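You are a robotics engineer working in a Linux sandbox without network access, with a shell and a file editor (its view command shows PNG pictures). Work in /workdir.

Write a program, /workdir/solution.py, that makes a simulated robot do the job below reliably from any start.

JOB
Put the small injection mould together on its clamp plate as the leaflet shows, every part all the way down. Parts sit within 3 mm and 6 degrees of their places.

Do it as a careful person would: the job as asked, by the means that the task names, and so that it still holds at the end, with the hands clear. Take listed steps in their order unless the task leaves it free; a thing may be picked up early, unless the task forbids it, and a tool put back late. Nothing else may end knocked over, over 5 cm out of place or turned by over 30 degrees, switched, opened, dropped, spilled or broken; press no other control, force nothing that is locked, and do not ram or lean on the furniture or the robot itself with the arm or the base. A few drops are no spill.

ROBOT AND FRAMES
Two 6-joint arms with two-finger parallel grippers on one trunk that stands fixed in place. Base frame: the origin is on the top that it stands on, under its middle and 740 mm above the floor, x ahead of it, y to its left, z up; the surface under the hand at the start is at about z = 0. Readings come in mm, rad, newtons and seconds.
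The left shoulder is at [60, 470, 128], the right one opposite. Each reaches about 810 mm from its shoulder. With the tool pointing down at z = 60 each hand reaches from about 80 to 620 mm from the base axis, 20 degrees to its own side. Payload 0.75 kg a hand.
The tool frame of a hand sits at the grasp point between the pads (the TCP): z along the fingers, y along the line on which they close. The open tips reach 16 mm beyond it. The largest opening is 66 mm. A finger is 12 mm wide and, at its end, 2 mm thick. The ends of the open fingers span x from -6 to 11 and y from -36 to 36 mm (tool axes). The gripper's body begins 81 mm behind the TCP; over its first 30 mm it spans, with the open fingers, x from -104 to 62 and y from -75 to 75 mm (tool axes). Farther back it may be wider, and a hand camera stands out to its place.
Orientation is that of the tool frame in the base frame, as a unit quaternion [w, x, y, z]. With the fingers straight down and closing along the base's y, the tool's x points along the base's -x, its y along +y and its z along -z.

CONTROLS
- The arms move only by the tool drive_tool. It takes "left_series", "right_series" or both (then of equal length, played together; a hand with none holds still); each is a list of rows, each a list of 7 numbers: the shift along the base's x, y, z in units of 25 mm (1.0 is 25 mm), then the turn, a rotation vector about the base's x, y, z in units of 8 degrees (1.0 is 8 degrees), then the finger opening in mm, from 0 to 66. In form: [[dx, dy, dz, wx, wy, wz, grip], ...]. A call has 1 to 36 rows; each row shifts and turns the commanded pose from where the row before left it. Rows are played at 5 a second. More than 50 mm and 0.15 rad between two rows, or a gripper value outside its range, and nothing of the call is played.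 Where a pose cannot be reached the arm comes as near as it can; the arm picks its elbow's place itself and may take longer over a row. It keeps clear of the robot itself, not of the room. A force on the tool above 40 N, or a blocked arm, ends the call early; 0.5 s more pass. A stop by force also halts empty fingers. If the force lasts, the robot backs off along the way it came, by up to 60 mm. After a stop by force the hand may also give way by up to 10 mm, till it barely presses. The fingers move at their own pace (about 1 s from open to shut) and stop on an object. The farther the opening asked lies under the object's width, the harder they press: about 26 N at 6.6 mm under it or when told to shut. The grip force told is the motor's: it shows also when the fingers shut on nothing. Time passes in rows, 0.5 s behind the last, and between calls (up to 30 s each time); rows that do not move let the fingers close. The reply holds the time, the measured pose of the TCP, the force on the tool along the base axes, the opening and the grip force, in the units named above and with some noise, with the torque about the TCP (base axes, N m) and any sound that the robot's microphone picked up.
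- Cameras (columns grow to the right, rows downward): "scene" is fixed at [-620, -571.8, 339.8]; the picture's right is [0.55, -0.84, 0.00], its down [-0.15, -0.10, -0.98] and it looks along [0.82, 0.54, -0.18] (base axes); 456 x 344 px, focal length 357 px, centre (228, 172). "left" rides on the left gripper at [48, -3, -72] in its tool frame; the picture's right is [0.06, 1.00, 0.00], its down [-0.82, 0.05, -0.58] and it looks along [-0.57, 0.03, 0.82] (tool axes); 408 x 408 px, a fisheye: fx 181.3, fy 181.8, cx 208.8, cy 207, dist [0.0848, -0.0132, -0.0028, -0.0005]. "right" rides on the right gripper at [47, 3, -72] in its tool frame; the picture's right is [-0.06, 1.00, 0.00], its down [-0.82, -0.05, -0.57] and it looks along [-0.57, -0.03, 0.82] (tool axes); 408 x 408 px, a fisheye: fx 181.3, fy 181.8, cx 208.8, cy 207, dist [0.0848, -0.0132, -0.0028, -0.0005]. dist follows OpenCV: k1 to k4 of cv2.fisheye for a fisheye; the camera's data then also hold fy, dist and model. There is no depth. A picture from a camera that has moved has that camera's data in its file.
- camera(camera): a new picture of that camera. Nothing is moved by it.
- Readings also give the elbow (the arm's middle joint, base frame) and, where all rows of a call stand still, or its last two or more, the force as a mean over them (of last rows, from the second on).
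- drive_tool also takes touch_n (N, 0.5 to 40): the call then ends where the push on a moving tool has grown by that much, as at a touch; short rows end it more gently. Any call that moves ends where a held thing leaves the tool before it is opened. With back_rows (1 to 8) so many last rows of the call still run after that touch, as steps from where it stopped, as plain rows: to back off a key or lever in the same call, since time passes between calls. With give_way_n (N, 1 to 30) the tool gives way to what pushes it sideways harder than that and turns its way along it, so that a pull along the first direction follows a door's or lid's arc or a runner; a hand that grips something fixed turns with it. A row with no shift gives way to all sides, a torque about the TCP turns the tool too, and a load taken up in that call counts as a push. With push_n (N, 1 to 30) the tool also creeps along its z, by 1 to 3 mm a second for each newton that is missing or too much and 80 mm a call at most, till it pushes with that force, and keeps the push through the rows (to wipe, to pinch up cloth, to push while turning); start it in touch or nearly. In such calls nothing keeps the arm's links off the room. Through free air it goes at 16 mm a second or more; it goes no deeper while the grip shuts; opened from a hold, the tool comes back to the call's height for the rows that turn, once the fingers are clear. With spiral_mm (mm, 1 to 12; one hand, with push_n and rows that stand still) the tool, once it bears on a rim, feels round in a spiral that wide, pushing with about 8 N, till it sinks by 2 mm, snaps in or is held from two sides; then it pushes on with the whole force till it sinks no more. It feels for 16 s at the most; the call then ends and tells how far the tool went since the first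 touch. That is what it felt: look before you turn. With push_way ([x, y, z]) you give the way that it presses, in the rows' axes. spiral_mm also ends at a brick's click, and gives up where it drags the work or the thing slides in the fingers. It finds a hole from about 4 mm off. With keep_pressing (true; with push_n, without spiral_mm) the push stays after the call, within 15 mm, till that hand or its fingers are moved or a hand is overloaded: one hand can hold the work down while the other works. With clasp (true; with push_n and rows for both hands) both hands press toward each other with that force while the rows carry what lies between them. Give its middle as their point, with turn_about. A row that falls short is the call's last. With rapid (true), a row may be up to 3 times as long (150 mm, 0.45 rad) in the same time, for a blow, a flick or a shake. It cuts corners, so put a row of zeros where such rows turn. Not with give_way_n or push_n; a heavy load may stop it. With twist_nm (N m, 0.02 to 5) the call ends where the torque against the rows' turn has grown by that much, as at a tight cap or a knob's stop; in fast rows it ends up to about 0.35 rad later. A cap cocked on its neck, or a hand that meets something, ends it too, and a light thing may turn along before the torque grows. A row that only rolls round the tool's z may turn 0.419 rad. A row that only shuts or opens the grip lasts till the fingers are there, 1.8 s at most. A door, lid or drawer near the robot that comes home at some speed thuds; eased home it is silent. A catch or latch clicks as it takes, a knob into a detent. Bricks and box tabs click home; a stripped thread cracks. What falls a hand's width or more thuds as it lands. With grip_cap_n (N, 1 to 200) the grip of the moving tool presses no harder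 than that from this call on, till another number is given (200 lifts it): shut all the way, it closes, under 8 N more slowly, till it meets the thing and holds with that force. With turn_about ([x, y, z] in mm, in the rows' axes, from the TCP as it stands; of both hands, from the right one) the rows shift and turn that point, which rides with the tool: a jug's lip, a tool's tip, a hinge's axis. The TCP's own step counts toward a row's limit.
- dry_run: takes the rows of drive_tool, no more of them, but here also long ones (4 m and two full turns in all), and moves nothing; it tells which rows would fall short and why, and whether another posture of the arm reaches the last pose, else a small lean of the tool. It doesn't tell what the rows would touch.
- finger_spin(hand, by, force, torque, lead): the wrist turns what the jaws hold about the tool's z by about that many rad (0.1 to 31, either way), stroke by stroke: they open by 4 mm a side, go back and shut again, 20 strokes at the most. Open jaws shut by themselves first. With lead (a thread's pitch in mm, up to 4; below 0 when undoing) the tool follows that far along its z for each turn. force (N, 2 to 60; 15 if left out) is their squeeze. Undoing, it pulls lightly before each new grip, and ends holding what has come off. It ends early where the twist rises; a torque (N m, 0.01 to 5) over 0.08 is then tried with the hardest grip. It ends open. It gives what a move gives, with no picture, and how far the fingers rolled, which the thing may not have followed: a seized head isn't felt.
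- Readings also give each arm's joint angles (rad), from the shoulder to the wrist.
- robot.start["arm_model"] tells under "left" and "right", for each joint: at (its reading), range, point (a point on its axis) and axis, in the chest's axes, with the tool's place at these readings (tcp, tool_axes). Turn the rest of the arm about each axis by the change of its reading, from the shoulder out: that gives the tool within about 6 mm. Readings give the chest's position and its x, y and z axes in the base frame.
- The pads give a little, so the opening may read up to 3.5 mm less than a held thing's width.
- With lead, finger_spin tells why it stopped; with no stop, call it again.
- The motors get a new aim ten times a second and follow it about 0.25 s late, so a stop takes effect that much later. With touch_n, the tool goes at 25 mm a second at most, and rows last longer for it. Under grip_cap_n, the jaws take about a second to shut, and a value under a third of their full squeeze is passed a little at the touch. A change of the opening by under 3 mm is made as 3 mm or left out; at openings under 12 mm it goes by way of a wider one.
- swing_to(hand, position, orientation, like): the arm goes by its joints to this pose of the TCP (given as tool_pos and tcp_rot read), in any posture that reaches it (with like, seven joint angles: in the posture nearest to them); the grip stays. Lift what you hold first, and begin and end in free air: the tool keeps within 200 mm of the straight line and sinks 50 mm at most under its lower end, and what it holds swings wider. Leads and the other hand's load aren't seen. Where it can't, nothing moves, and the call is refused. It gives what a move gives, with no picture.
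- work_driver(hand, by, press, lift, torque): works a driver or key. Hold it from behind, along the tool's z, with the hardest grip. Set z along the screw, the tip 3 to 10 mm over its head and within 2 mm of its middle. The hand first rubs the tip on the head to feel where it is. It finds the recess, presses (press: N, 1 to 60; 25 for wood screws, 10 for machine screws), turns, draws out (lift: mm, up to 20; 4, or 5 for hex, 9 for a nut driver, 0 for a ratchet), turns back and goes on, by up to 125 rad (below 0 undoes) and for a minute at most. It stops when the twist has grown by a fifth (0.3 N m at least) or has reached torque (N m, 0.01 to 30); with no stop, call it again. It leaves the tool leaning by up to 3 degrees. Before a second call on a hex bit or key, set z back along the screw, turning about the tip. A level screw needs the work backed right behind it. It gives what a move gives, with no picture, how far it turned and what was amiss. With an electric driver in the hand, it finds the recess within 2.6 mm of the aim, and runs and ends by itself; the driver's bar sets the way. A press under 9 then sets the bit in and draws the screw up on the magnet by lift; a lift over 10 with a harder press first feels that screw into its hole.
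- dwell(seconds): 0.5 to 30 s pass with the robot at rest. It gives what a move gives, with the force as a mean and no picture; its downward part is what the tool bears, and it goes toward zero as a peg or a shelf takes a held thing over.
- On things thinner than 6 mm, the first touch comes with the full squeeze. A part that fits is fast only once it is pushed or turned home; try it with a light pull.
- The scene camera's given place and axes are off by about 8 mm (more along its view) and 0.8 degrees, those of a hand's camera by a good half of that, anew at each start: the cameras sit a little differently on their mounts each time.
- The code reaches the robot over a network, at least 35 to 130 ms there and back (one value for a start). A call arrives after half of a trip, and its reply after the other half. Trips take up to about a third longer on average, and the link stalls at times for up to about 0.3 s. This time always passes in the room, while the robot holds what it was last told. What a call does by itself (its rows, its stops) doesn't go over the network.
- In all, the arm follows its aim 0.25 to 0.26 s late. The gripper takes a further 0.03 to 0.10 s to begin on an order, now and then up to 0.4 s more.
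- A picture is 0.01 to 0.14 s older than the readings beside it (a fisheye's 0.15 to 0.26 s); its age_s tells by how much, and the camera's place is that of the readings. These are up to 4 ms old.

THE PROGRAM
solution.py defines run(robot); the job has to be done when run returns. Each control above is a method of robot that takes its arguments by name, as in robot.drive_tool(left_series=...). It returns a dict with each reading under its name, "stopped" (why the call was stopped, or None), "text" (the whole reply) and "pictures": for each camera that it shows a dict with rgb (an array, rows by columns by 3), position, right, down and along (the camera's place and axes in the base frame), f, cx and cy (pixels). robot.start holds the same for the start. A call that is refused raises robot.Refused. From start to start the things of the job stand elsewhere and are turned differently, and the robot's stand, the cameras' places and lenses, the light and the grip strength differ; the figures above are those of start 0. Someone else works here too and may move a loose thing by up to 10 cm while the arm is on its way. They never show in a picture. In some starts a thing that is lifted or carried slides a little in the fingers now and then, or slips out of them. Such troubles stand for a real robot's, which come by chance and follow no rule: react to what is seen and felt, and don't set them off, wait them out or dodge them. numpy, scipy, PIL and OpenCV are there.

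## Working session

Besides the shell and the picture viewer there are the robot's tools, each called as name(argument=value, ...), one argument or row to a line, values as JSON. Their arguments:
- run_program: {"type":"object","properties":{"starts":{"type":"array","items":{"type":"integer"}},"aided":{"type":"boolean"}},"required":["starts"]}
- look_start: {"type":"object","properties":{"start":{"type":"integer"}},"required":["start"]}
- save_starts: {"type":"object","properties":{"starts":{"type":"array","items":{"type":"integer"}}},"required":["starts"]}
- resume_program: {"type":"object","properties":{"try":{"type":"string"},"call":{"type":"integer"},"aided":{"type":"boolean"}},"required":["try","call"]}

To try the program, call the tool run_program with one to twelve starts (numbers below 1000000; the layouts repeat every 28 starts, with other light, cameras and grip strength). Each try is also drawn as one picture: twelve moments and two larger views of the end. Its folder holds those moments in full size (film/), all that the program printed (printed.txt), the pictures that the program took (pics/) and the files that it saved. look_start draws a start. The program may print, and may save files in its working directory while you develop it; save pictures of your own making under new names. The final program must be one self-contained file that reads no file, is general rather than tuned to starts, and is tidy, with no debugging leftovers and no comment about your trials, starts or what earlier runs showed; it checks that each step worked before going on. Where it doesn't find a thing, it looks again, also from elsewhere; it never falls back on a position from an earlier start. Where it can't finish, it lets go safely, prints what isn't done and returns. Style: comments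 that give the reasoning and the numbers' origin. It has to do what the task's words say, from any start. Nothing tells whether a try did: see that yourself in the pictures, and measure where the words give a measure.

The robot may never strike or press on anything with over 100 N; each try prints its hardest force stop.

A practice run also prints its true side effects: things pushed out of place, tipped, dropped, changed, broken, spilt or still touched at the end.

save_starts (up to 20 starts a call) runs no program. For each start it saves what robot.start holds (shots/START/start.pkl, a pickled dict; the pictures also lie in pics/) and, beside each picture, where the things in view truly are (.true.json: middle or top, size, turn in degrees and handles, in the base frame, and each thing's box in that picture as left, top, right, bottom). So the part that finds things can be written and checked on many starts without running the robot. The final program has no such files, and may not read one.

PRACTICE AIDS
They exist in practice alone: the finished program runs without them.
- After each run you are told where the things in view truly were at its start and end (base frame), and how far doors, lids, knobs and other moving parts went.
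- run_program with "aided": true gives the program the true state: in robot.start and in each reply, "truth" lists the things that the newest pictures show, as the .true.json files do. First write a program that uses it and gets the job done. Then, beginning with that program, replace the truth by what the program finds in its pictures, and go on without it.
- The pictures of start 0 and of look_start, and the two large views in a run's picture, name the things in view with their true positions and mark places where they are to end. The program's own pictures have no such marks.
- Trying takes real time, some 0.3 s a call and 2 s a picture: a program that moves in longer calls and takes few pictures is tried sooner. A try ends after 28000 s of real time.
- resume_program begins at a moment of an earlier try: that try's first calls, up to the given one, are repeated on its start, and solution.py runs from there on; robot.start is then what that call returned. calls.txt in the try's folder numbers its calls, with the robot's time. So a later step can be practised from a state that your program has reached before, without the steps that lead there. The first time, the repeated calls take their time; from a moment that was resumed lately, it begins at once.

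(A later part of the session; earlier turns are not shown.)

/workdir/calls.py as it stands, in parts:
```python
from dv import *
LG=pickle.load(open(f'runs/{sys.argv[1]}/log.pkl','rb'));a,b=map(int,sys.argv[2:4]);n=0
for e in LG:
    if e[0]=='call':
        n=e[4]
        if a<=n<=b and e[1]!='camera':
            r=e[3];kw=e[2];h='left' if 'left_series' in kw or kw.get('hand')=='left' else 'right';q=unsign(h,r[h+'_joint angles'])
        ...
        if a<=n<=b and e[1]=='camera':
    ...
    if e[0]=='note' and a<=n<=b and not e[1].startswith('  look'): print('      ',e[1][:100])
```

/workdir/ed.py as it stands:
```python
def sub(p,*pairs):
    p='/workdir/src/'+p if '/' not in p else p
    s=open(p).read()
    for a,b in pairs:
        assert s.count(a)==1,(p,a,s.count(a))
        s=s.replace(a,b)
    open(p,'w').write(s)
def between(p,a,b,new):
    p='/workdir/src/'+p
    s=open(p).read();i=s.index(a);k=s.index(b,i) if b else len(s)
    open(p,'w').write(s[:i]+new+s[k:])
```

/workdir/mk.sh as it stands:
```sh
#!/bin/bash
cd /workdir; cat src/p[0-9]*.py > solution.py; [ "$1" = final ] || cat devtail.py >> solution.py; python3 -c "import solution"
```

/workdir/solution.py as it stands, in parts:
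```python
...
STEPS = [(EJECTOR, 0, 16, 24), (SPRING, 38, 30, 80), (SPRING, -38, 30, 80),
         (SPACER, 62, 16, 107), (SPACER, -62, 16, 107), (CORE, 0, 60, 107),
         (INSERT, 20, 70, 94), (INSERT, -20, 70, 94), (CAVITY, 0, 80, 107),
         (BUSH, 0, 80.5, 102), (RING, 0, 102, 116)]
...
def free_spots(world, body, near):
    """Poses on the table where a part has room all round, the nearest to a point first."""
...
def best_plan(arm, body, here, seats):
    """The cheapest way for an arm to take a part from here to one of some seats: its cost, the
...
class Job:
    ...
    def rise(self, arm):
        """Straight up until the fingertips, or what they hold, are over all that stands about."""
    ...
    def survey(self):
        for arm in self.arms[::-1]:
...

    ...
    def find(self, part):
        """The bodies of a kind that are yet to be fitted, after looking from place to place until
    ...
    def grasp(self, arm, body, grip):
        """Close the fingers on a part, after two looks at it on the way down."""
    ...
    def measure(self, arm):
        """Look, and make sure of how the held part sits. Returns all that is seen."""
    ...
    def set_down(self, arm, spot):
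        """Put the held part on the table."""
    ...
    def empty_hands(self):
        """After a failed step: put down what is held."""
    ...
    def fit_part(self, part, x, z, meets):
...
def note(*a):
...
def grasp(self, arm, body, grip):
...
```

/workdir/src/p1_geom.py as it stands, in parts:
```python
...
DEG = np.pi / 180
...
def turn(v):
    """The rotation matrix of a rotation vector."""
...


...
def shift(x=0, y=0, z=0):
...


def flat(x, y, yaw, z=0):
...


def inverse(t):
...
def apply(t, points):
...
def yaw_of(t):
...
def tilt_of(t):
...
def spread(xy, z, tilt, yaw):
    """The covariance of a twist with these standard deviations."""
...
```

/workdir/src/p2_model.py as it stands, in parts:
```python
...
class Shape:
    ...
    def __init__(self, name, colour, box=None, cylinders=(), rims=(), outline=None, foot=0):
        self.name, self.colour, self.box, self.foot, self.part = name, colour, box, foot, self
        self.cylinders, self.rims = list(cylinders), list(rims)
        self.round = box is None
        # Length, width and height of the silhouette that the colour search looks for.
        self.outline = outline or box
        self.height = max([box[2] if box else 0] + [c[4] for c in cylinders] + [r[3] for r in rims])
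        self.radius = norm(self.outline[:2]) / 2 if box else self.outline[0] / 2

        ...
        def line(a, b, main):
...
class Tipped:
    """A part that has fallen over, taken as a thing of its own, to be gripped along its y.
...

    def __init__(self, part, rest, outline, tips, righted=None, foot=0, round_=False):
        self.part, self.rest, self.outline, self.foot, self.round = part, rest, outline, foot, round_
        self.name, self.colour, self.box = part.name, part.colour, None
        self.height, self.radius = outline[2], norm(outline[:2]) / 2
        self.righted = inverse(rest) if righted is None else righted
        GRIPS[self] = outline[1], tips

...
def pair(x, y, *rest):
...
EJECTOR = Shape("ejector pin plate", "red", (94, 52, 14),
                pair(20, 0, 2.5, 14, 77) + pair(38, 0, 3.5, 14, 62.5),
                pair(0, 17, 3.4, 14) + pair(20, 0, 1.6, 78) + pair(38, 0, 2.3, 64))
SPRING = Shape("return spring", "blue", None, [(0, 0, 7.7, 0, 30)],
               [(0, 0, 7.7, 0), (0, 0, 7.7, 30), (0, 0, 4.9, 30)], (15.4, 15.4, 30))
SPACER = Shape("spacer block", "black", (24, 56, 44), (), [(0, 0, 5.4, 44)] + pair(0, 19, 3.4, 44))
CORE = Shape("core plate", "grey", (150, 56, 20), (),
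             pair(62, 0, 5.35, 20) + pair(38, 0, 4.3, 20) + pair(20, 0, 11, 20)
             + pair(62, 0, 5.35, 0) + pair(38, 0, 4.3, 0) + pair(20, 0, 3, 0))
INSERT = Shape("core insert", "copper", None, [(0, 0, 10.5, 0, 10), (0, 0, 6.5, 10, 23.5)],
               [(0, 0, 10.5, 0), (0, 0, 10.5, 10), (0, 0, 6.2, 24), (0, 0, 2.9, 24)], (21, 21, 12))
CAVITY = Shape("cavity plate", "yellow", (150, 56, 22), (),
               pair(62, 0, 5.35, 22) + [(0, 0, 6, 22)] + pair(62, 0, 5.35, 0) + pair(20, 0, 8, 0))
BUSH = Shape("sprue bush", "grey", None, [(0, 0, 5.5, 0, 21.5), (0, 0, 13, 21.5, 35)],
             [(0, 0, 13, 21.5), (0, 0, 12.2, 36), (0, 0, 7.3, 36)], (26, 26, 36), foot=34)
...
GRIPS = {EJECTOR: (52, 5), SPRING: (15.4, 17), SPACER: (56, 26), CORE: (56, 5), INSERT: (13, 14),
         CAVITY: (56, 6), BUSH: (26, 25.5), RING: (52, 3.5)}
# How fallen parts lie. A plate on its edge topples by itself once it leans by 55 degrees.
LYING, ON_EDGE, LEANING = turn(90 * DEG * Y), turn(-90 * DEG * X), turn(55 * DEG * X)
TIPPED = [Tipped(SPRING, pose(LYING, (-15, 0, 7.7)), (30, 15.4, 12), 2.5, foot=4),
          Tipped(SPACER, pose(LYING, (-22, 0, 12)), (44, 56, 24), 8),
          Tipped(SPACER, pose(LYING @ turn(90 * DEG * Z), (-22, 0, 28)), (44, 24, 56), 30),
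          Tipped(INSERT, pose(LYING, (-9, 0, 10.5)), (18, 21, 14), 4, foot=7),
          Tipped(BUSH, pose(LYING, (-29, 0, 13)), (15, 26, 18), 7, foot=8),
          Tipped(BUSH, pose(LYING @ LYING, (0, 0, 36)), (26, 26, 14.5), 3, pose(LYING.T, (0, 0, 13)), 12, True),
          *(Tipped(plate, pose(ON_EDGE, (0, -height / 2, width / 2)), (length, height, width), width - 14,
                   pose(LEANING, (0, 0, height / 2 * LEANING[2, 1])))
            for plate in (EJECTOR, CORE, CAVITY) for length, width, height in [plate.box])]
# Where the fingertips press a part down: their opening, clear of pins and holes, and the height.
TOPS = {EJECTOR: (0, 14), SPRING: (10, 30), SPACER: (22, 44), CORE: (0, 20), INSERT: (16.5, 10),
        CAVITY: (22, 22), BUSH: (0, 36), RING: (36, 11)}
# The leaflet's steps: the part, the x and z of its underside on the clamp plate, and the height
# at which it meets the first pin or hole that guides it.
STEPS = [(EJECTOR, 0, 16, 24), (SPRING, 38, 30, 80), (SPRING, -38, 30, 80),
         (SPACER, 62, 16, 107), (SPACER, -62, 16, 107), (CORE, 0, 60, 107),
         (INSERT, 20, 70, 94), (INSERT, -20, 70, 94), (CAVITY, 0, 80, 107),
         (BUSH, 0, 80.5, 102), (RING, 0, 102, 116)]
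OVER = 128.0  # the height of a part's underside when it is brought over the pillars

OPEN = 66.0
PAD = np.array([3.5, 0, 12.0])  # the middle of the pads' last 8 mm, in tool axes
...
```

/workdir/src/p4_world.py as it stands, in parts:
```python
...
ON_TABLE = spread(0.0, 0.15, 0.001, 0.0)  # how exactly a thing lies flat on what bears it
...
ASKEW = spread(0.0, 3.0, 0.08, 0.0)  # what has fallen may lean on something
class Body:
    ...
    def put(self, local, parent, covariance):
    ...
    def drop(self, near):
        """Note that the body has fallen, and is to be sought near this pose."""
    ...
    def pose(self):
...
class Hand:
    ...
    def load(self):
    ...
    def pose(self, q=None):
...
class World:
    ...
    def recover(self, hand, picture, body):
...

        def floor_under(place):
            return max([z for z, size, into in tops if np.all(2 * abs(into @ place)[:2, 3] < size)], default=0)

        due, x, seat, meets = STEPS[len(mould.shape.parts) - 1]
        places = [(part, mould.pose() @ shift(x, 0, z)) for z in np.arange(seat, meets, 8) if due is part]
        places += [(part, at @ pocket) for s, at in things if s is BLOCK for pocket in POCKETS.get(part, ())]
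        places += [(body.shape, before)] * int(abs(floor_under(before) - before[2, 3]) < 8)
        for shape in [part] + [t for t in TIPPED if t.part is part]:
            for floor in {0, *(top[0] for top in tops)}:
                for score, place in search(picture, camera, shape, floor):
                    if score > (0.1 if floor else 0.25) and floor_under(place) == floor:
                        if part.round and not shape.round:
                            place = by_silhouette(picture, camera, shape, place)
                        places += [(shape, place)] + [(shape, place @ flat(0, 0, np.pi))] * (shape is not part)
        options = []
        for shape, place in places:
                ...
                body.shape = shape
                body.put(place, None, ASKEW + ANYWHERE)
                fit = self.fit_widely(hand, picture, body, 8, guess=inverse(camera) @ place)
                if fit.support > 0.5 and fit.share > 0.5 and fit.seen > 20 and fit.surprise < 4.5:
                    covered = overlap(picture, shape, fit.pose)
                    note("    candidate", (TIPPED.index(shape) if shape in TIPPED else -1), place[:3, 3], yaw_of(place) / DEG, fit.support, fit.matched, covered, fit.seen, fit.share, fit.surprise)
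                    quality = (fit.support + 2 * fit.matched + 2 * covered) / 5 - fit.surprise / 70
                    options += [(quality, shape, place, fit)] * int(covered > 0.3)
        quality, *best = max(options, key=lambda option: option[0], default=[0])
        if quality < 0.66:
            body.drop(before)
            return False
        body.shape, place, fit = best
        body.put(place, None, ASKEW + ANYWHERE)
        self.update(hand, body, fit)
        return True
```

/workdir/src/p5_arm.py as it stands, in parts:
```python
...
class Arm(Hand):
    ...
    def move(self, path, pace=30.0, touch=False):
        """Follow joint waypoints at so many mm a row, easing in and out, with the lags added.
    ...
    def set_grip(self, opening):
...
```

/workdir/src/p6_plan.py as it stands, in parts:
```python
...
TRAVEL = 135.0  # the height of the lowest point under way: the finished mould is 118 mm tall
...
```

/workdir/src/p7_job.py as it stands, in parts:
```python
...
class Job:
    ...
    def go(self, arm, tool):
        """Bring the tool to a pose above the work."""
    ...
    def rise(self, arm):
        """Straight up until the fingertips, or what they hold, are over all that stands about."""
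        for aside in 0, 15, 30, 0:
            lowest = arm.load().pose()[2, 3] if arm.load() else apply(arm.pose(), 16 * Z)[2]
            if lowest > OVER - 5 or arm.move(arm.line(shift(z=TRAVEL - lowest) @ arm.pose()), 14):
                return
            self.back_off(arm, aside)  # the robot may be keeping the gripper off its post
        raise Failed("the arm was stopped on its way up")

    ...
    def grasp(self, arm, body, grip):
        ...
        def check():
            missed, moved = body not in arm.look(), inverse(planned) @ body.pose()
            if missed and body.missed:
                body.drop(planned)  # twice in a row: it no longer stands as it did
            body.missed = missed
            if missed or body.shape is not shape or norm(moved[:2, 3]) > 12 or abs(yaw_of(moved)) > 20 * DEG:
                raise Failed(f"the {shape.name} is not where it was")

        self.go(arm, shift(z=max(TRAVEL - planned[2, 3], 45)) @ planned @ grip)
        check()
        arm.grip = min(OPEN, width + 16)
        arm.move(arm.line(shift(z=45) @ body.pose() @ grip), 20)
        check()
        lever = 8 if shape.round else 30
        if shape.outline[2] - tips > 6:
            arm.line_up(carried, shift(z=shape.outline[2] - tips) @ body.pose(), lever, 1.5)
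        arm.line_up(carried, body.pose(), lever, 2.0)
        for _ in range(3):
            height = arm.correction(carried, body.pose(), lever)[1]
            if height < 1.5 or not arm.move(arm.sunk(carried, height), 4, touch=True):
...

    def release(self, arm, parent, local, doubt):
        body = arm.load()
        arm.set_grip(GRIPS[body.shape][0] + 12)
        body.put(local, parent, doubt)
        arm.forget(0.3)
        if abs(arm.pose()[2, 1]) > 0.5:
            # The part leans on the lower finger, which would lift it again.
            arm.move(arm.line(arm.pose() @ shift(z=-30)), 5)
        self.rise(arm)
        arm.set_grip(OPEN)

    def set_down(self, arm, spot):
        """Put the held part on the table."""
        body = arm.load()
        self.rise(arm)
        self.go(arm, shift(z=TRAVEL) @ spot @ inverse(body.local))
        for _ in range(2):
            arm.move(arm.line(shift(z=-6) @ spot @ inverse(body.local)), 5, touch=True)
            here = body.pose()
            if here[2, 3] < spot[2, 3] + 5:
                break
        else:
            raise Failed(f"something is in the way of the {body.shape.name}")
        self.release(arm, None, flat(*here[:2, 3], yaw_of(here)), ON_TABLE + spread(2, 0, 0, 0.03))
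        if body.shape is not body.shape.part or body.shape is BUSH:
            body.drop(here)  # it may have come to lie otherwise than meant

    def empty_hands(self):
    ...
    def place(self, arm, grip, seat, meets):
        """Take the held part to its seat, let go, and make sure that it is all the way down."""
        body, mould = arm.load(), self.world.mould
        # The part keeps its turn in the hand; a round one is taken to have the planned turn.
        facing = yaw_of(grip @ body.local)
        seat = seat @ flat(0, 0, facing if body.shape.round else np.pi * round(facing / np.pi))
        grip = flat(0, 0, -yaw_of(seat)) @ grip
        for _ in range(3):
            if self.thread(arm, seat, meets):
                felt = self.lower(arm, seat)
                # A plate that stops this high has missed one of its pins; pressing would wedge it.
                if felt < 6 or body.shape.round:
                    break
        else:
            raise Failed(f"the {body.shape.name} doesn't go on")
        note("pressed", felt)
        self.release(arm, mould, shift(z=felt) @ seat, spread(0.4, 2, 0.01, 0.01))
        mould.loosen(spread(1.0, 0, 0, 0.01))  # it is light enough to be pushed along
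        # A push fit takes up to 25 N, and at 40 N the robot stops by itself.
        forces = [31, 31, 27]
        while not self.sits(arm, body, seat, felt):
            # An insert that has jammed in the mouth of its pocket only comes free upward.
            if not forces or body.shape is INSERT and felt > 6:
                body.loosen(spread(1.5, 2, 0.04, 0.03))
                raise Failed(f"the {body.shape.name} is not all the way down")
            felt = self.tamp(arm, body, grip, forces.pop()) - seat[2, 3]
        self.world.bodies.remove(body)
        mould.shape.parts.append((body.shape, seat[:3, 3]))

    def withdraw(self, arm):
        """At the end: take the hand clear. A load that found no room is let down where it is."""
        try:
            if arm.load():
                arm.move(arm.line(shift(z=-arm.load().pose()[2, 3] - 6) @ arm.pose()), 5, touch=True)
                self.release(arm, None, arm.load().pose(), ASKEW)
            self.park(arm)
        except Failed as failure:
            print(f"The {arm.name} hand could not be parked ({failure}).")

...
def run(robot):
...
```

```bash
cd /workdir && python3 - <<'E'
from ed import *
sub('src/p2_model.py',
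('''        self.cylinders, self.rims = list(cylinders), list(rims)
''','''        self.cylinders, self.rims, self.rest = list(cylinders), list(rims), np.eye(4)
'''),
('''righted=None, foot=0, round_=False):
        self.part, self.rest, self.outline, self.foot, self.round = part, rest, outline, foot, round_
''','''righted=None, foot=0):
        self.part, self.rest, self.outline, self.foot, self.round = part, rest, outline, foot, False
'''))
between('p2_model.py','# How fallen parts lie.','# Where the fingertips press','''LYING, ON_EDGE, LEANING = turn(90 * DEG * Y), turn(-90 * DEG * X), turn(55 * DEG * X)


def tipped_plate(plate):
    """A plate on its long edge, which topples by itself once it leans by 55 degrees; on its end;
    and, unless pins prevent it, on its face, from where it is first stood on its end."""
    length, width, height = plate.box
    yield Tipped(plate, pose(ON_EDGE, (0, -height / 2, width / 2)), (length, height, width), width - 14,
                 pose(LEANING, (0, 0, height / 2 * LEANING[2, 1])))
    yield Tipped(plate, pose(LYING, (-height / 2, 0, length / 2)), (height, width, length), length / 2 - 6)
    if not plate.cylinders:
        yield Tipped(plate, pose(LYING @ LYING, (0, 0, height)), plate.box, 5, pose(LYING.T, (0, 0, length / 2)))


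# How fallen parts lie, as far as they can be righted.
TIPPED = [Tipped(SPRING, pose(LYING, (-15, 0, 7.7)), (30, 15.4, 12), 2.5, foot=4),
          Tipped(SPACER, pose(LYING, (-22, 0, 12)), (44, 56, 24), 8),
          Tipped(SPACER, pose(LYING @ turn(90 * DEG * Z), (-22, 0, 28)), (44, 24, 56), 30),
          Tipped(INSERT, pose(LYING, (-9, 0, 10.5)), (18, 21, 14), 4, foot=7),
          *tipped_plate(EJECTOR), *tipped_plate(CORE), *tipped_plate(CAVITY)]
POSTURES = {step: [step] + [t for t in TIPPED if t.part is step] for step in GRIPS if step.part is step}
'''.replace('step','part'))
sub('src/p4_world.py',('for shape in [part] + [t for t in TIPPED if t.part is part]:','for shape in POSTURES[part]:'))
E
./mk.sh; cat t14.py; python3 ov.py 028_start209 379 382 028_start211 379 028_start209 250 -b 40,0,380,300 -s 1 -c 4
```

```text
"""offline test of World.recover on logged pictures: t14.py run call word"""
from dv import *
import dv
V='-v' in sys.argv
def note(*a):
    if V: print(*[f'{x:.2f}' if isinstance(x,float) else x for x in a])
dv.note=note
SH={s.name:s for s in (CLAMP,EJECTOR,SPRING,SPACER,CORE,INSERT,CAVITY,BUSH,RING,BLOCK)}
def test(run,n,name,L,near):
    C={e[4]:e for e in L if e[0]=='call'};_,_,h,cam,mount,gap,bodies,errors,npart=[e for e in L if e[0]=='state' and e[1]==n][0]
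    st=L[0][1];w=World();data=C[n][3]['pictures'][h]
    hand=Hand(w,h,unsign(h,st[h+'_joint angles']),camera_pose(st['pictures'][h]));hand.errors=errors.copy();hand.camera.put(mount,hand,spread(.3,.5,.002,.002))
    w.covariance[hand.slot,hand.slot]=np.eye(12)*.003**2
    hand.q=backward(h,camera_pose(data)@inverse(hand.nominal_mount))
    w.mould.shape.parts+=[(s,np.array([x0,0,z0])) for s,x0,z0,_ in STEPS[:npart-1]];w.mould.put(bodies[0][1],None,spread(1,.1,.001,.005))
    w.bodies=[w.mould]+[Body(w,SH[b[0]],b[1],None,spread(1,.1,.001,.005)) for b in bodies[1:] if b[1] is not None and not b[2]]
    body=Body(w,SH[name]);body.drop(shift(*near));w.bodies.append(body)
    pic=Picture(data);pic.mask_fingers(mount,gap);pic.classify(pic.table_colour(hand.camera.pose()))
    t0=time.time();ok=w.recover(hand,pic,body)
    tr=[(t['centre'],t['tilt']) for t in C[n][3]['truth'] if name in t['name']]
    if ok:
        T=body.pose()@getattr(body.shape,'rest',np.eye(4));c=apply(T,Z*body.shape.part.height/2)
        t=min(tr,key=lambda t:norm(c-t[0])) if tr else (0*c,0)
        print(run[-3:],n,name,'posture',TIPPED.index(body.shape) if body.shape in TIPPED else -1,'err',(c-t[0]).round(),'tilt',round(tilt_of(T)/DEG),t[1],'top dir',round(np.arctan2(T[1,2],T[0,2])/DEG),'sup %.2f'%body.support,'%.0fs'%(time.time()-t0))
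    else: print(run[-3:],n,name,'NOT FOUND',tr,cam[:3,3].round())
if len(sys.argv)>2 and sys.argv[1]!='-v':
    L=pickle.load(open(f'runs/{sys.argv[1]}/log.pkl','rb'))
    for n in sys.argv[3:]:
        if n!='-v': test(sys.argv[1],int(n),[k for k in SH if sys.argv[2] in k][0],L,(0,0,0))
else:
  for run in sorted(glob.glob('runs/024*')):
    L=pickle.load(open(run+'/log.pkl','rb'))
    for i,e in enumerate(L):
        if e[0]=='note' and e[1].startswith('DROP'):
            test(run,[x for x in L[i:] if x[0]=='state'][0][1],' '.join(e[1].split()[1:3]),L,(0,0,0))
```

View /workdir/v/a.png

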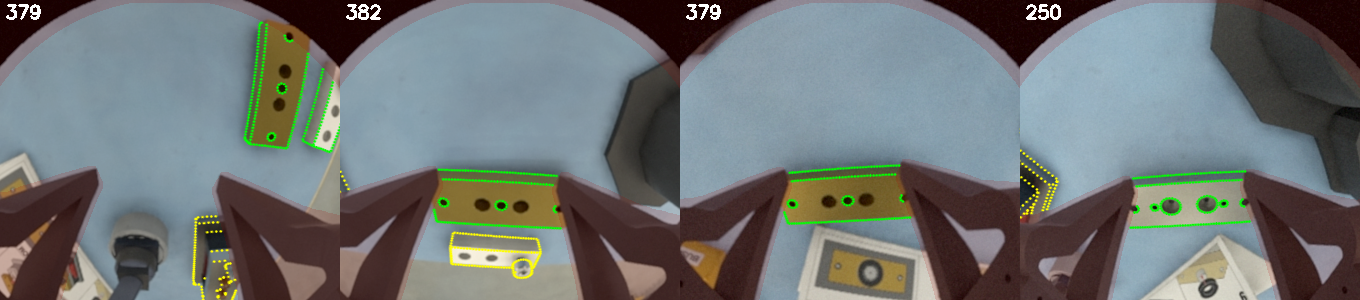

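```bash
cd /workdir && python3 - <<'E'
from ed import *
sub('src/p2_model.py',
('''pair(62, 0, 5.35, 22) + [(0, 0, 6, 22)] + pair(62, 0, 5.35, 0) + pair(20, 0, 8, 0))''',
'''pair(62, 0, 5.35, 22) + [(0, 0, 6, 22), (0, 0, 6, 0)] + pair(62, 0, 5.35, 0) + pair(20, 0, 8, 0))'''))
sub('src/p4_world.py',
('''        quality, *best = max(options, key=lambda option: option[0], default=[0])
''','''        # Both faces of a plate have the same outline: the one that explains more edges is meant.
        quality, *best = max(options, key=lambda o: o[0] + 0.15 * np.log(o[3].seen) * (part.radius > 50), default=[0])
'''))
sub('src/p7_job.py',
('''        for aside in 0, 15, 30, 0:
            lowest = arm.load().pose()[2, 3] if arm.load() else apply(arm.pose(), 16 * Z)[2]
            if lowest > OVER - 5 or arm.move(arm.line(shift(z=TRAVEL - lowest) @ arm.pose()), 14):
''','''        clear = max(TRAVEL, *(b.shape.height + 15 for b in self.world.bodies if b.parent is not arm))
        for aside in 0, 15, 30, 0:
            lowest = arm.load().pose()[2, 3] if arm.load() else apply(arm.pose(), 16 * Z)[2]
            if lowest > clear - 12 or arm.move(arm.line(shift(z=clear - lowest) @ arm.pose()), 14):
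'''),
('''        self.go(arm, shift(z=max(TRAVEL - planned[2, 3], 45)) @ planned @ grip)
''','''        near = max(45, shape.outline[2] - tips + 20)
        self.go(arm, shift(z=max(TRAVEL - planned[2, 3], near)) @ planned @ grip)
'''),
('arm.move(arm.line(shift(z=45) @ body.pose() @ grip), 20)','arm.move(arm.line(shift(z=near) @ body.pose() @ grip), 20)'),
('''        self.release(arm, None, flat(*here[:2, 3], yaw_of(here)), ON_TABLE + spread(2, 0, 0, 0.03))
        if body.shape is not body.shape.part or body.shape is BUSH:
            body.drop(here)  # it may have come to lie otherwise than meant
''','''        shape, here = min(((s, here @ body.shape.rest @ inverse(s.rest)) for s in POSTURES[body.shape.part]),
                          key=lambda option: tilt_of(option[1]))
        self.release(arm, shape, flat(*here[:2, 3], yaw_of(here)), None, ON_TABLE + spread(2, 0, 0, 0.03))
'''),
('''    def release(self, arm, parent, local, doubt):
        body = arm.load()
        arm.set_grip(GRIPS[body.shape][0] + 12)
        body.put(local, parent, doubt)
''','''    def release(self, arm, shape, *place):
        """Let go of the held part, which then has this shape and place, and rise from it."""
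        body = arm.load()
        arm.set_grip(GRIPS[body.shape][0] + 12)
        body.shape = shape
        body.put(*place)
'''),
('self.release(arm, mould, shift(z=felt) @ seat, spread(0.4, 2, 0.01, 0.01))','self.release(arm, body.shape, shift(z=felt) @ seat, mould, spread(0.4, 2, 0.01, 0.01))'),
('self.release(arm, None, arm.load().pose(), ASKEW)','self.release(arm, arm.load().shape, arm.load().pose(), None, ASKEW)'))
E
./mk.sh; python3 t14.py 028_start209 cavity 379 382 -v| cut -c1-120; python3 t14.py 028_start211 cavity 379;  python3 t14.py 028_start209 "core plate" 250 -v | cut -c1-120; python3 - <<'E'
import subprocess,pickle
for s in (200,208,210,212):
    L=pickle.load(open(f'/workdir/runs/028_start{s}/log.pkl','rb'))
    for i,e in enumerate(L):
        if e[0]=='note' and e[1].startswith(('DROP cav','DROP core pl')):
            ns=[str(x[1]) for x in L[i:] if x[0]=='state'][:2]
            subprocess.run(['python3','t14.py',f'028_start{s}',' '.join(e[1].split()[1:3]),*ns])
E
```

```text
    candidate -1 [149.03 -42.14  87.92] 97.99 0.50 0.54 0.0011823948 95 0.72 4.27
    candidate 9 [137.17 268.19   0.  ] 97.00 0.54 0.67 0.51606464 136 0.81 2.05
    candidate 11 [148.8  267.59  27.  ] -88.59 0.69 0.69 0.7070946 180 0.76 1.92
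209 379 cavity plate posture 11 err [-17.   7.  21.] tilt 172 175 top dir 46 sup 0.69 9s
209 382 cavity plate NOT FOUND [([164.0, 259.0, 18.0], 175)] [ 48. 239. 177.]
211 379 cavity plate NOT FOUND [] [ 184. -265.  185.]
209 250 core plate NOT FOUND [([-6.0, -257.0, 10.0], 0)] [  83. -328.  184.]
200 205 core plate posture 7 err [-2. -2. 79.] tilt 90 0 top dir -5 sup 0.86 12s
200 208 core plate NOT FOUND [([26.0, -223.0, 10.0], 0)] [ 136. -246.  176.]
200 386 cavity plate NOT FOUND [([52.0, 278.0, 11.0], 0)] [ 40. 270. 241.]
200 389 cavity plate posture -1 err [ 9. -0. 20.] tilt 2 0 top dir 15 sup 0.69 3s
208 247 core plate NOT FOUND [] [  20. -165.  230.]
208 250 core plate NOT FOUND [] [ -84. -168.  168.]
208 378 cavity plate posture 10 err [ 3.  1. 85.] tilt 91 0 top dir 180 sup 0.56 5s
208 381 cavity plate NOT FOUND [([23.0, 159.0, 11.0], 0)] [130. 165. 191.]
210 197 core plate posture -1 err [-3.  4. 13.] tilt 9 0 top dir 122 sup 0.62 7s
210 200 core plate NOT FOUND [([6.0, -170.0, 10.0], 0)] [ 111. -185.  184.]
210 381 cavity plate NOT FOUND [([34.0, 274.0, 11.0], 0)] [ 32. 281. 247.]
210 384 cavity plate NOT FOUND [([34.0, 274.0, 11.0], 0)] [-74. 289. 188.]
212 211 core plate posture 8 err [-2. -4. 18.] tilt 169 0 top dir 116 sup 0.60 7s
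212 214 core plate NOT FOUND [([208.0, 327.0, 10.0], 0)] [ 95. 313. 179.]
212 452 cavity plate NOT FOUND [([213.0, -95.0, 11.0], 0)] [211. -83. 237.]
212 455 cavity plate NOT FOUND [([213.0, -95.0, 11.0], 0)] [ 293. -167.  178.]
```

```bash
cd /workdir && sed -i 's/if b\[1\] is not None and not b\[2\]\]/if b[1] is not None and not b[2] and not (b[0]==name and "plate" in name)]/' t14.py; python3 t14.py 028_start209 cavity 379 382 -v| cut -c1-100; python3 t14.py 028_start211 cavity 379;  python3 t14.py 028_start209 "core plate" 250 -v | cut -c1-100; cat > t15.py <<'E'
import subprocess,pickle
for s in (200,208,210,212):
    L=pickle.load(open(f'/workdir/runs/028_start{s}/log.pkl','rb'))
    for i,e in enumerate(L):
        if e[0]=='note' and e[1].startswith(('DROP cav','DROP core pl')):
            ns=[str(x[1]) for x in L[i:] if x[0]=='state'][:2]
            subprocess.run(['python3','t14.py',f'028_start{s}',' '.join(e[1].split()[1:3]),*ns])
E
python3 t15.py | cut -c1-70; python3 calls.py 025_start102 25 60 ejector | grep cam | head -5; python3 t14.py 025_start102 ejector 29 31 -v | cut -c1-100
```

```text
    candidate -1 [149.03 -42.14  87.92] 97.99 0.50 0.54 0.0011823948 95 0.72 4.27
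    candidate -1 [168.26 261.18   0.  ] 92.64 0.95 0.96 0.80187064 153 0.84 2.33
    candidate 9 [137.17 268.19   0.  ] 97.00 0.54 0.67 0.51606464 136 0.81 2.05
    candidate 11 [168.26 261.18   0.  ] 92.64 0.95 0.97 0.8012781 179 0.84 2.37
    candidate 11 [168.26 261.18   0.  ] -87.36 0.95 0.97 0.8009822 179 0.84 2.36
209 379 cavity plate posture 11 err [ 0.  3. -2.] tilt 174 175 top dir 61 sup 0.95 7s
    candidate -1 [167.49 260.99   0.  ] 91.72 0.84 0.93 0.80679417 163 0.68 1.94
    candidate 11 [167.49 260.99   0.  ] 91.72 0.92 0.95 0.80511844 195 0.68 2.03
    candidate 11 [167.49 260.99   0.  ] -88.28 0.91 0.95 0.80473274 195 0.68 2.05
209 382 cavity plate posture 11 err [-0.  2. -3.] tilt 175 175 top dir 66 sup 0.92 3s
211 379 cavity plate posture 11 err [ 287. -241.   11.] tilt 180 0 top dir 170 sup 0.95 2s
    candidate -1 [  -6.14 -261.07    0.  ] 56.16 0.94 0.97 0.8277101 199 0.64 0.41
    candidate 8 [  -6.14 -261.07    0.  ] 56.16 0.74 0.92 0.8289914 176 0.65 0.39
    candidate 8 [  -6.14 -261.07    0.  ] -123.84 0.74 0.91 0.82963294 176 0.65 0.35
209 250 core plate posture -1 err [ 3. -2.  1.] tilt 1 0 top dir 123 sup 0.94 8s
200 205 core plate posture -1 err [-1. -2.  1.] tilt 1 0 top dir -18 s
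200 208 core plate posture -1 err [ 0. -2.  2.] tilt 1 0 top dir 146 s
200 386 cavity plate posture -1 err [-10.  -0.   1.] tilt 0 0 top dir 
200 389 cavity plate posture -1 err [-9.  0.  1.] tilt 1 0 top dir -92
208 247 core plate posture -1 err [  19. -167.   10.] tilt 0 0 top dir
208 250 core plate posture -1 err [  19. -169.   11.] tilt 1 0 top dir
208 378 cavity plate posture -1 err [-0.  2.  1.] tilt 1 0 top dir -17
208 381 cavity plate posture -1 err [1. 2. 1.] tilt 0 0 top dir -149 s
210 197 core plate posture -1 err [-2.  3. -0.] tilt 0 0 top dir 93 su
210 200 core plate posture -1 err [-2.  3.  1.] tilt 0 0 top dir -161 
210 381 cavity plate posture -1 err [2. 4. 1.] tilt 1 0 top dir -52 su
210 384 cavity plate posture -1 err [1. 2. 0.] tilt 1 0 top dir -93 su
212 211 core plate posture -1 err [-3.  5.  1.] tilt 1 0 top dir -94 s
212 214 core plate posture -1 err [-6.  3.  2.] tilt 1 0 top dir 15 su
212 452 cavity plate posture -1 err [2. 2. 0.] tilt 0 0 top dir 19 sup
212 455 cavity plate posture -1 err [4. 1. 1.] tilt 0 0 top dir 97 sup
29 cam [('ejector p', [133.0, 266.0, 47.0], 90)]
31 cam [('ejector p', [133.0, 266.0, 47.0], 90)]
33 cam [('ejector p', [133.0, 266.0, 47.0], 90)]
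35 cam [('ejector p', [133.0, 266.0, 47.0], 90)]
37 cam [('ejector p', [133.0, 266.0, 47.0], 90)]
    candidate 5 [137.54 232.14   0.  ] 92.81 0.92 0.99 0.4393791 87 0.87 0.27
102 29 ejector pin plate posture 5 err [ 4.  0. -1.] tilt 90 90 top dir 92 sup 0.92 4s
    candidate 5 [137.56 233.44   0.  ] 91.82 0.93 0.99 0.4036429 122 1.00 0.21
102 31 ejector pin plate posture 5 err [ 3.  0. -1.] tilt 90 90 top dir 92 sup 0.93 7s
```

```bash
cd /workdir && cat > tipx.py <<'E'

def carry(job, body, rel):
    job.find(body.shape.part)
    spots = free_spots(job.world, body, body.pose()[:2, 3] * .8 + (30, 0))[:24:6]
    goals = [s @ flat(0, 0, k * 30 * DEG) @ rel for s in spots for k in range(12)]
    (cost, goal, take, put), arm = min(((best_plan(a, body, body.pose(), goals), a) for a in job.arms), key=lambda o: o[0][0])
    note('FAILED (dev) carry', body.shape.name, cost, goal[:3, 3])
    job.grasp(arm, body, take); job.rise(arm); job.measure(arm)
    job.set_down(arm, goal @ flat(0, 0, yaw_of(put @ body.local)))
def _place(self, arm, *a):
    self.empty_hands()
Job.place = _place
def _run(robot):
    job = Job(robot); job.survey()
    for part, mode in MODES:
        body = job.find(part)[0]; _, edge, end, *face = POSTURES[part]
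        try:
            if mode == 'edge': carry(job, body, pose(turn(-78 * DEG * X), (0, 0, 52)))
            else: carry(job, body, end.rest)
            if mode == 'flip': carry(job, body, face[0].rest @ inverse(end.rest))
            note('DROP', part.name, mode, body.pose()[:3, 3])
            body.drop(body.pose())
            job.fit_part(*[s for s in STEPS if s[0] is part][0])
        except Failed as e:
            note('FAILED (dev)', e); job.empty_hands()
E
./mk.sh; cat tipx.py >> solution.py; echo "MODES = (CAVITY,'flip'),(EJECTOR,'end'),(CORE,'edge')" >> solution.py
```

```text
(no output)
```

run_program(
  starts=[200,199,205],
  aided=true,
)

```text
start 200: the program ran to its end; ended at 641 s after 215 calls; force stops 0; side effects: none; picture: runs/029_start200/film.png
truly, at the start (base frame, mm): mould clamp plate middle [170.0, 7.0, 54.0], turned 52.0 degrees; spacer block middle [312.0, -38.0, 22.0], turned 89.0 degrees; spacer block middle [254.0, -190.0, 22.0], turned 104.0 degrees; ejector pin plate middle [165.0, -246.0, 39.0], turned 72.0 degrees; return spring middle [287.0, 159.0, 31.0], turned 81.0 degrees; return spring middle [293.0, 197.0, 31.0], turned 81.0 degrees; core plate middle [31.0, -223.0, 10.0], turned 82.0 degrees; core insert middle [142.0, 139.0, 12.0], turned 83.0 degrees; core insert middle [211.0, 140.0, 12.0], turned 95.0 degrees; cavity plate middle [45.0, 286.0, 11.0], turned 115.0 degrees; sprue bush middle [299.0, 238.0, 30.0], turned 81.0 degrees; locating ring middle [213.0, 376.0, 6.0], turned 100.0 degrees; parts block middle [294.0, 201.0, 13.0], turned 81.0 degrees
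truly, at the end (base frame, mm): mould clamp plate middle [175.0, 6.0, 54.0], turned 50.0 degrees; spacer block middle [312.0, -38.0, 22.0], turned 89.0 degrees; spacer block middle [254.0, -190.0, 22.0], turned 104.0 degrees; ejector pin plate middle [121.0, -203.0, 39.0], turned -76.0 degrees; return spring middle [287.0, 159.0, 31.0], turned 81.0 degrees; return spring middle [293.0, 197.0, 31.0], turned 81.0 degrees; core plate middle [147.0, 190.0, 15.0], turned 140.0 degrees; core insert middle [143.0, 138.0, 12.0], turned 82.0 degrees; core insert middle [212.0, 138.0, 12.0], turned 95.0 degrees; cavity plate middle [187.0, 276.0, 11.0], turned 143.0 degrees; sprue bush middle [299.0, 238.0, 30.0], turned 81.0 degrees; locating ring middle [213.0, 376.0, 6.0], turned 100.0 degrees; parts block middle [294.0, 201.0, 13.0], turned 81.0 degrees; mould leaflet middle [-174.0, 30.0, 133.0], turned 92.0 degrees

start 199: the program ran to its end; ended at 520 s after 168 calls; force stops 0; side effects: none; picture: runs/029_start199/film.png
truly, at the start (base frame, mm): mould clamp plate middle [135.0, -5.0, 54.0], turned -78.0 degrees; spacer block middle [3.0, 128.0, 22.0], turned -98.0 degrees; spacer block middle [39.0, 251.0, 22.0], turned -56.0 degrees; ejector pin plate middle [148.0, 224.0, 39.0], turned -115.0 degrees; return spring middle [48.0, -207.0, 31.0], turned -99.0 degrees; return spring middle [42.0, -245.0, 31.0], turned -99.0 degrees; core plate middle [265.0, 140.0, 10.0], turned -108.0 degrees; core insert middle [157.0, -140.0, 12.0], turned -68.0 degrees; core insert middle [104.0, -147.0, 12.0], turned -60.0 degrees; cavity plate middle [261.0, -240.0, 11.0], turned -111.0 degrees; sprue bush middle [36.0, -286.0, 30.0], turned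 -99.0 degrees; locating ring middle [152.0, -314.0, 6.0], turned -87.0 degrees; mould leaflet middle [456.0, 64.0, 133.0], turned -85.0 degrees; parts block middle [42.0, -249.0, 13.0], turned -99.0 degrees
truly, at the end (base frame, mm): mould clamp plate middle [135.0, -5.0, 54.0], turned -78.0 degrees; spacer block middle [3.0, 128.0, 22.0], turned -98.0 degrees; spacer block middle [39.0, 251.0, 22.0], turned -56.0 degrees; ejector pin plate middle [163.0, 251.0, 47.0], turned -123.0 degrees; return spring middle [48.0, -207.0, 31.0], turned -99.0 degrees; return spring middle [42.0, -245.0, 31.0], turned -99.0 degrees; core plate middle [221.0, 154.0, 10.0], turned -49.0 degrees; core insert middle [157.0, -140.0, 12.0], turned -68.0 degrees; cavity plate middle [141.0, -222.0, 75.0], turned -51.0 degrees; sprue bush middle [36.0, -286.0, 30.0], turned -99.0 degrees; locating ring middle [152.0, -314.0, 6.0], turned -87.0 degrees; mould leaflet middle [456.0, 64.0, 133.0], turned -85.0 degrees; parts block middle [42.0, -249.0, 13.0], turned -99.0 degrees; brass bush middle [606.0, -512.0, 15.0], turned 0.0 degrees

start 205: the program ran to its end; ended at 232 s after 102 calls; force stops 9, the hardest at 60 N; side effects: none; picture: runs/029_start205/film.png
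truly, at the start (base frame, mm): mould clamp plate middle [156.0, -40.0, 54.0], turned -69.0 degrees; spacer block middle [16.0, 95.0, 22.0], turned -74.0 degrees; spacer block middle [-13.0, 211.0, 22.0], turned -86.0 degrees; ejector pin plate middle [117.0, 167.0, 39.0], turned -79.0 degrees; return spring middle [40.0, -173.0, 31.0], turned -94.0 degrees; return spring middle [38.0, -211.0, 31.0], turned -94.0 degrees; core plate middle [248.0, 225.0, 10.0], turned -106.0 degrees; core insert middle [116.0, -173.0, 12.0], turned -94.0 degrees; core insert middle [134.0, -255.0, 12.0], turned -70.0 degrees; cavity plate middle [213.0, -260.0, 11.0], turned -85.0 degrees; sprue bush middle [35.0, -253.0, 30.0], turned -94.0 degrees; locating ring middle [117.0, -346.0, 6.0], turned -79.0 degrees; mould leaflet middle [412.0, -136.0, 133.0], turned -104.0 degrees; parts block middle [37.0, -215.0, 13.0], turned -94.0 degrees
truly, at the end (base frame, mm): mould clamp plate middle [155.0, -42.0, 54.0], turned -69.0 degrees; spacer block middle [16.0, 95.0, 22.0], turned -74.0 degrees; spacer block middle [-13.0, 211.0, 22.0], turned -86.0 degrees; ejector pin plate middle [116.0, 166.0, 39.0], turned -81.0 degrees; return spring middle [40.0, -173.0, 31.0], turned -94.0 degrees; return spring middle [38.0, -211.0, 31.0], turned -94.0 degrees; core plate middle [204.0, 322.0, 10.0], turned -106.0 degrees; core insert middle [116.0, -173.0, 12.0], turned -94.0 degrees; core insert middle [133.0, -255.0, 12.0], turned -71.0 degrees; cavity plate middle [213.0, -285.0, 11.0], turned -85.0 degrees; sprue bush middle [35.0, -253.0, 30.0], turned -94.0 degrees; locating ring middle [117.0, -346.0, 6.0], turned -79.0 degrees; parts block middle [37.0, -215.0, 13.0], turned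 -94.0 degrees; mould leaflet middle [412.0, -136.0, 133.0], turned -104.0 degrees
```

```bash
cd /workdir && python3 dr.py 029 | cut -c1-170 | uniq -f2; python3 calls.py 029_start205 13 26 cavity | cut -c1-140
```

```text
== runs/029_start199
13    FAILED (dev) carry cavity plate 6.33 [ 133.04 -211.49   75.  ]
30    FAILED (dev) carry cavity plate 60.73 [  45.  -239.7   11. ]
33    FAILED (dev) the cavity plate is not where it was
33    FAILED (dev) carry ejector pin plate 7.41 [182.88 286.38  47.  ]
53 DROP ejector pin plate end [181 279   0.  ]
      truth ([135, -5, 54], 0) ([3, 128, 22], 0) ([39, 251, 22], 0) ([166, 247, 47], 90) ([48, -207, 31], 0) ([42, -245, 31], 0) ([265, 140, 10], 0) ([157, -140, 12], 0) 
125    FAILED (dev) no ejector pin plate is to be seen
125    FAILED (dev) carry core plate 68.18 [240. 100.  52.]
145 DROP core plate edge [229 107   0.  ]
      truth ([135, -5, 54], 0) ([3, 128, 22], 0) ([39, 251, 22], 0) ([163, 251, 47], 90) ([48, -207, 31], 0) ([42, -245, 31], 0) ([251, 73, 10], 0) ([157, -140, 12], 0) (
150 [2 looks] core plate 0 left pitch 8 at [250 76 1] posture -1  c3
== runs/029_start200
13    FAILED (dev) carry cavity plate 5.04 [130.98 239.29  75.  ]
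32    FAILED (dev) carry cavity plate 11.97 [187.24 253.22  11.  ]
51 DROP cavity plate flip [119 218   0.  ]
56 [2 looks] cavity plate 0 left pitch 16 at [119 221 -0] posture 11 to (([ 60., 220., 75.]), 90)  c6
      truth ([124, 219, 141], 179)
78 [1 looks] cavity plate 0 left pitch 40 at [ 71 224 -0] posture 10 to (([-21, 182, 11. ]), 90)  c13
115    FAILED (dev) carry ejector pin plate 6.15 [ 135.2  -254.91   47.  ]
132 DROP ejector pin plate end [ 121 -276     0.  ]
      truth ([187, 276, 11], 0)
138 [2 looks] ejector pin plate 0 right pitch 40 at [ 141 -257 -1] posture 5 to (([ 265, -109, 7. ]), 90)  c13
175    FAILED (dev) carry core plate 65.20 [  0. 220.  52.]
190    ODD 190 None ['the right forearm leant on something, up to 7 N']
191    ODD 191 None ['the right forearm leant on something, up to 7 N']
192 DROP core plate edge [ -0  222   0.  ]
      truth ([121, -203, 39], 0)
198 [2 looks] core plate 0 left pitch 8 at [-19 239 1] posture -1  c2
== runs/029_start205
13    FAILED (dev) carry cavity plate 5.86 [ 149.04 -240.91   75.  ]
23    FAILED (dev) a pose is out of reach
36    FAILED (dev) carry ejector pin plate 48.45 [134.69 235.44  47.  ]
43    ODD 43 stopped in row 6 (left hand): the force on the tool passed its limit at 50 N (the readings are from after the stop); the commanded pose is now 
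46    ODD 46 stopped in row 6 (left hand): the force on the tool passed its limit at 41 N (the readings are from after the stop); the commanded pose is now 
49    ODD 49 stopped in row 2 (left hand): the force on the tool passed its limit at 46 N (the readings are from after the stop); the commanded pose is now 
53    ODD 53 stopped in row 3 (left hand): the force on the tool passed its limit at 55 N (the readings are from after the stop); the commanded pose is now 
55    ODD 55 stopped in row 3 (left hand): the force on the tool passed its limit at 60 N (the readings are from after the stop); the commanded pose is now 
57    ODD 57 stopped in row 3 (left hand): the force on the tool passed its limit at 59 N (the readings are from after the stop); the commanded pose is now 
59    ODD 59 stopped in row 3 (left hand): the force on the tool passed its limit at 56 N (the readings are from after the stop); the commanded pose is now 
61    ODD 61 stopped in row 3 (left hand): the force on the tool passed its limit at 50 N (the readings are from after the stop); the commanded pose is now 
63    ODD 63 stopped in row 5 (left hand): the force on the tool passed its limit at 40 N (the readings are from after the stop); the commanded pose is now 
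66    FAILED (dev) the fingers missed the ejector pin plate
66    FAILED (dev) carry core plate 67.80 [220. 260.  52.]
83    ODD 83 None ["left hand out of reach, approached as far as the arm can: row 9 (row 9: the arm would meet the robot's body; short by 3.0 mm and 0.0 rad
85    ODD 85 None ["left hand out of reach, approached as far as the arm can: row 6 (row 6: the arm would meet the robot's body; short by 4.0 mm and 0.0 rad
86    FAILED (dev) something is in the way of the core plate
13 cam [('cavity pl', [213.0, -260.0, 11.0], 0)]
       FAILED (dev) carry cavity plate 5.86 [ 149.04 -240.91   75.  ]
14 drive {} [211.5, -254.1, 154.5] pitch 115 [0.1, 1.0, 2.0] 65.9 0.0 
15 cam [('cavity pl', [213.0, -260.0, 11.0], 0)]
16 drive {} [210.1, -257.4, 65.8] pitch 109 [0.5, 0.6, 3.1] 65.9 0.2 
17 cam [('cavity pl', [213.0, -260.0, 11.0], 0)]
18 drive {} [210.4, -255.4, 45.1] pitch 84 [1.3, 0.6, 2.7] 65.9 0.0 
19 drive {} [211.0, -254.9, 28.9] pitch 82 [0.4, 1.4, 1.6] 65.9 0.1 
20 drive {'touch_n': 20} [209.4, -257.8, 21.2] pitch 108 [-1.3, -2.7, 0.7] 65.9 0.1 
       pick off [-0.54  0.08 -0.52  0.07  0.01  0.59]
21 drive {} [209.4, -257.8, 21.2] pitch 108 [-0.8, -1.9, 0.5] 55.9 33.3 
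22 drive {} [208.9, -255.8, 152.6] pitch 108 [-0.1, 1.0, -8.1] 55.9 32.9 
23 cam [('cavity pl', [213.0, -258.0, 143.0], 0)]
           held [ 0.87 -0.02 22.  ] [-0.26  0.19 -0.16] gap 55.90
       FAILED (dev) a pose is out of reach
24 drive {} [168.7, -299.8, 151.1] pitch 106 [2.3, 4.4, -4.2] 55.9 32.6 
25 drive {'touch_n': 20} [168.4, -301.7, 77.5] pitch 108 [0.6, 0.5, -1.4] 55.9 32.9 
26 drive {'touch_n': 20} [168.1, -304.1, 26.4] pitch 109 [-0.7, -1.4, -4.0] 55.9 32.8 STOP
```

```bash
cd /workdir && python3 calls.py 029_start205 37 44 xx | cut -c1-100; python3 t14.py 029_start199 ejector 55 57 -v | cut -c1-120; python3 ov.py 029_start205 40 029_start199 55 57 33 -b 40,0,380,340 -s 1 -c 4; cat runs/02[267]*/notes.txt | awk '/^cost/{print int($2)}' | sort -n | uniq -c | tr '\n' ';'
```

```text
37 drive {} [243.5, -472.6, 284.9] pitch -6 [0.9, 0.8, -3.0] 65.8 0.1 
38 drive {} [142.8, 168.5, 151.0] pitch 499 [-0.4, 5.9, -0.7] 65.9 0.1 
39 cam []
40 drive {} [140.9, 166.2, 67.4] pitch 502 [-0.2, -1.0, 1.8] 65.9 0.1 
41 cam []
42 drive {} [142.6, 155.3, 55.6] pitch 422 [0.0, 11.1, 34.2] 65.9 0.1 
43 drive {} [142.1, 153.7, 52.9] pitch 407 [-1.0, -1.1, 1.6] 65.9 0.0 STOP
       ODD 43 stopped in row 6 (left hand): the force on the tool passed its limit at 50 N (the read
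44 swing {} [142.1, 153.8, 52.8] pitch 407 [2.3, 0.2, 7.5] 65.9 0.1 
    132 0;     34 1;      8 2;      4 4;      1 21;Traceback (most recent call last):
  File "/workdir/t14.py", line 29, in <module>
    if n!='-v': test(sys.argv[1],int(n),[k for k in SH if sys.argv[2] in k][0],L,(0,0,0))
                ~~~~^^^^^^^^^^^^^^^^^^^^^^^^^^^^^^^^^^^^^^^^^^^^^^^^^^^^^^^^^^^^^^^^^^^^^
  File "/workdir/t14.py", line 10, in test
    C={e[4]:e for e in L if e[0]=='call'};_,_,h,cam,mount,gap,bodies,errors,npart=[e for e in L if e[0]=='state' and e[1]==n][0]
                                                                                  ~~~~~~~~~~~~~~~~~~~~~~~~~~~~~~~~~~~~~~~~~~~^^^
IndexError: list index out of range
Traceback (most recent call last):
  File "/workdir/ov.py", line 17, in <module>
    n=int(x);_,_,h,cam,mount,gap,bodies,_,npart=S[n];M=SH['clamp plate']=Mould();M.parts+=[(s,np.array([x0,0,z0])) for s,x0,z0,_ in STEPS[:npart-1]]
                                                ~^^^
KeyError: 40
```

View /workdir/v/a.png

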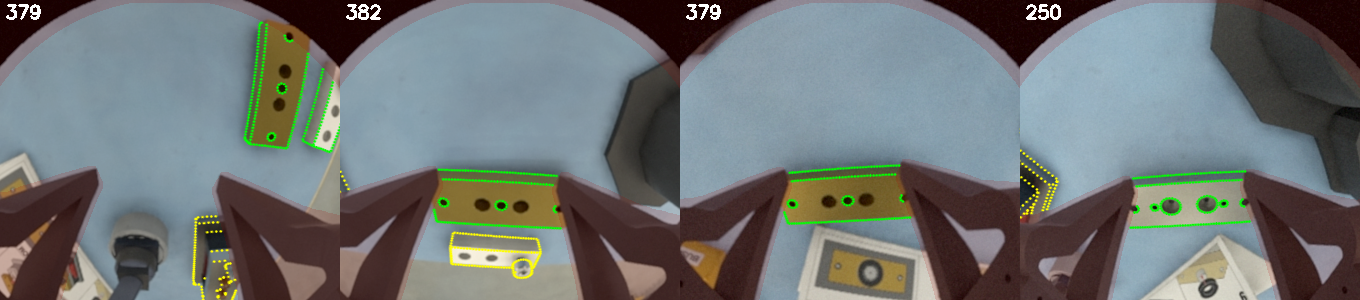

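```bash
cd /workdir && python3 calls.py 029_start199 54 62 ejector | grep cam; python3 t14.py 029_start199 ejector $(python3 calls.py 029_start199 54 60 ejector | awk '/cam/{print $1}') -v | cut -c1-120; python3 ov.py 029_start199 $(python3 calls.py 029_start199 54 60 ejector | awk '/cam/{print $1}') 33 -b 40,0,380,340 -s 1 -c 4; grep -B1 "cavity plate is not" runs/029_start199/notes.txt
```

```text
56 cam [('ejector p', [166.0, 247.0, 47.0], 90)]
59 cam [('ejector p', [166.0, 247.0, 47.0], 90)]
62 cam [('ejector p', [166.0, 247.0, 47.0], 90)]
    candidate 5 [178.31 278.62   0.  ] -116.12 0.84 0.84 0.6498941 77 1.00 0.47
199 56 ejector pin plate posture 5 err [-1.  4. -1.] tilt 92 90 top dir -116 sup 0.84 8s
    candidate 5 [177.85 277.71   0.  ] -116.23 0.71 0.77 0.39794007 232 1.00 0.28
199 59 ejector pin plate NOT FOUND [([166.0, 247.0, 47.0], 90)] [115. 304. 192.]
  look 33 r clpl:0.92/0.7 capl?:0.20/3.7 pabl:0.99/0.8 lori:0.88/1.0 spbu:0.98/0.6 coin:0.99/1.1 coin:0.99/0.5 resp:0.94/1.1
FAILED (dev) the cavity plate is not where it was
```

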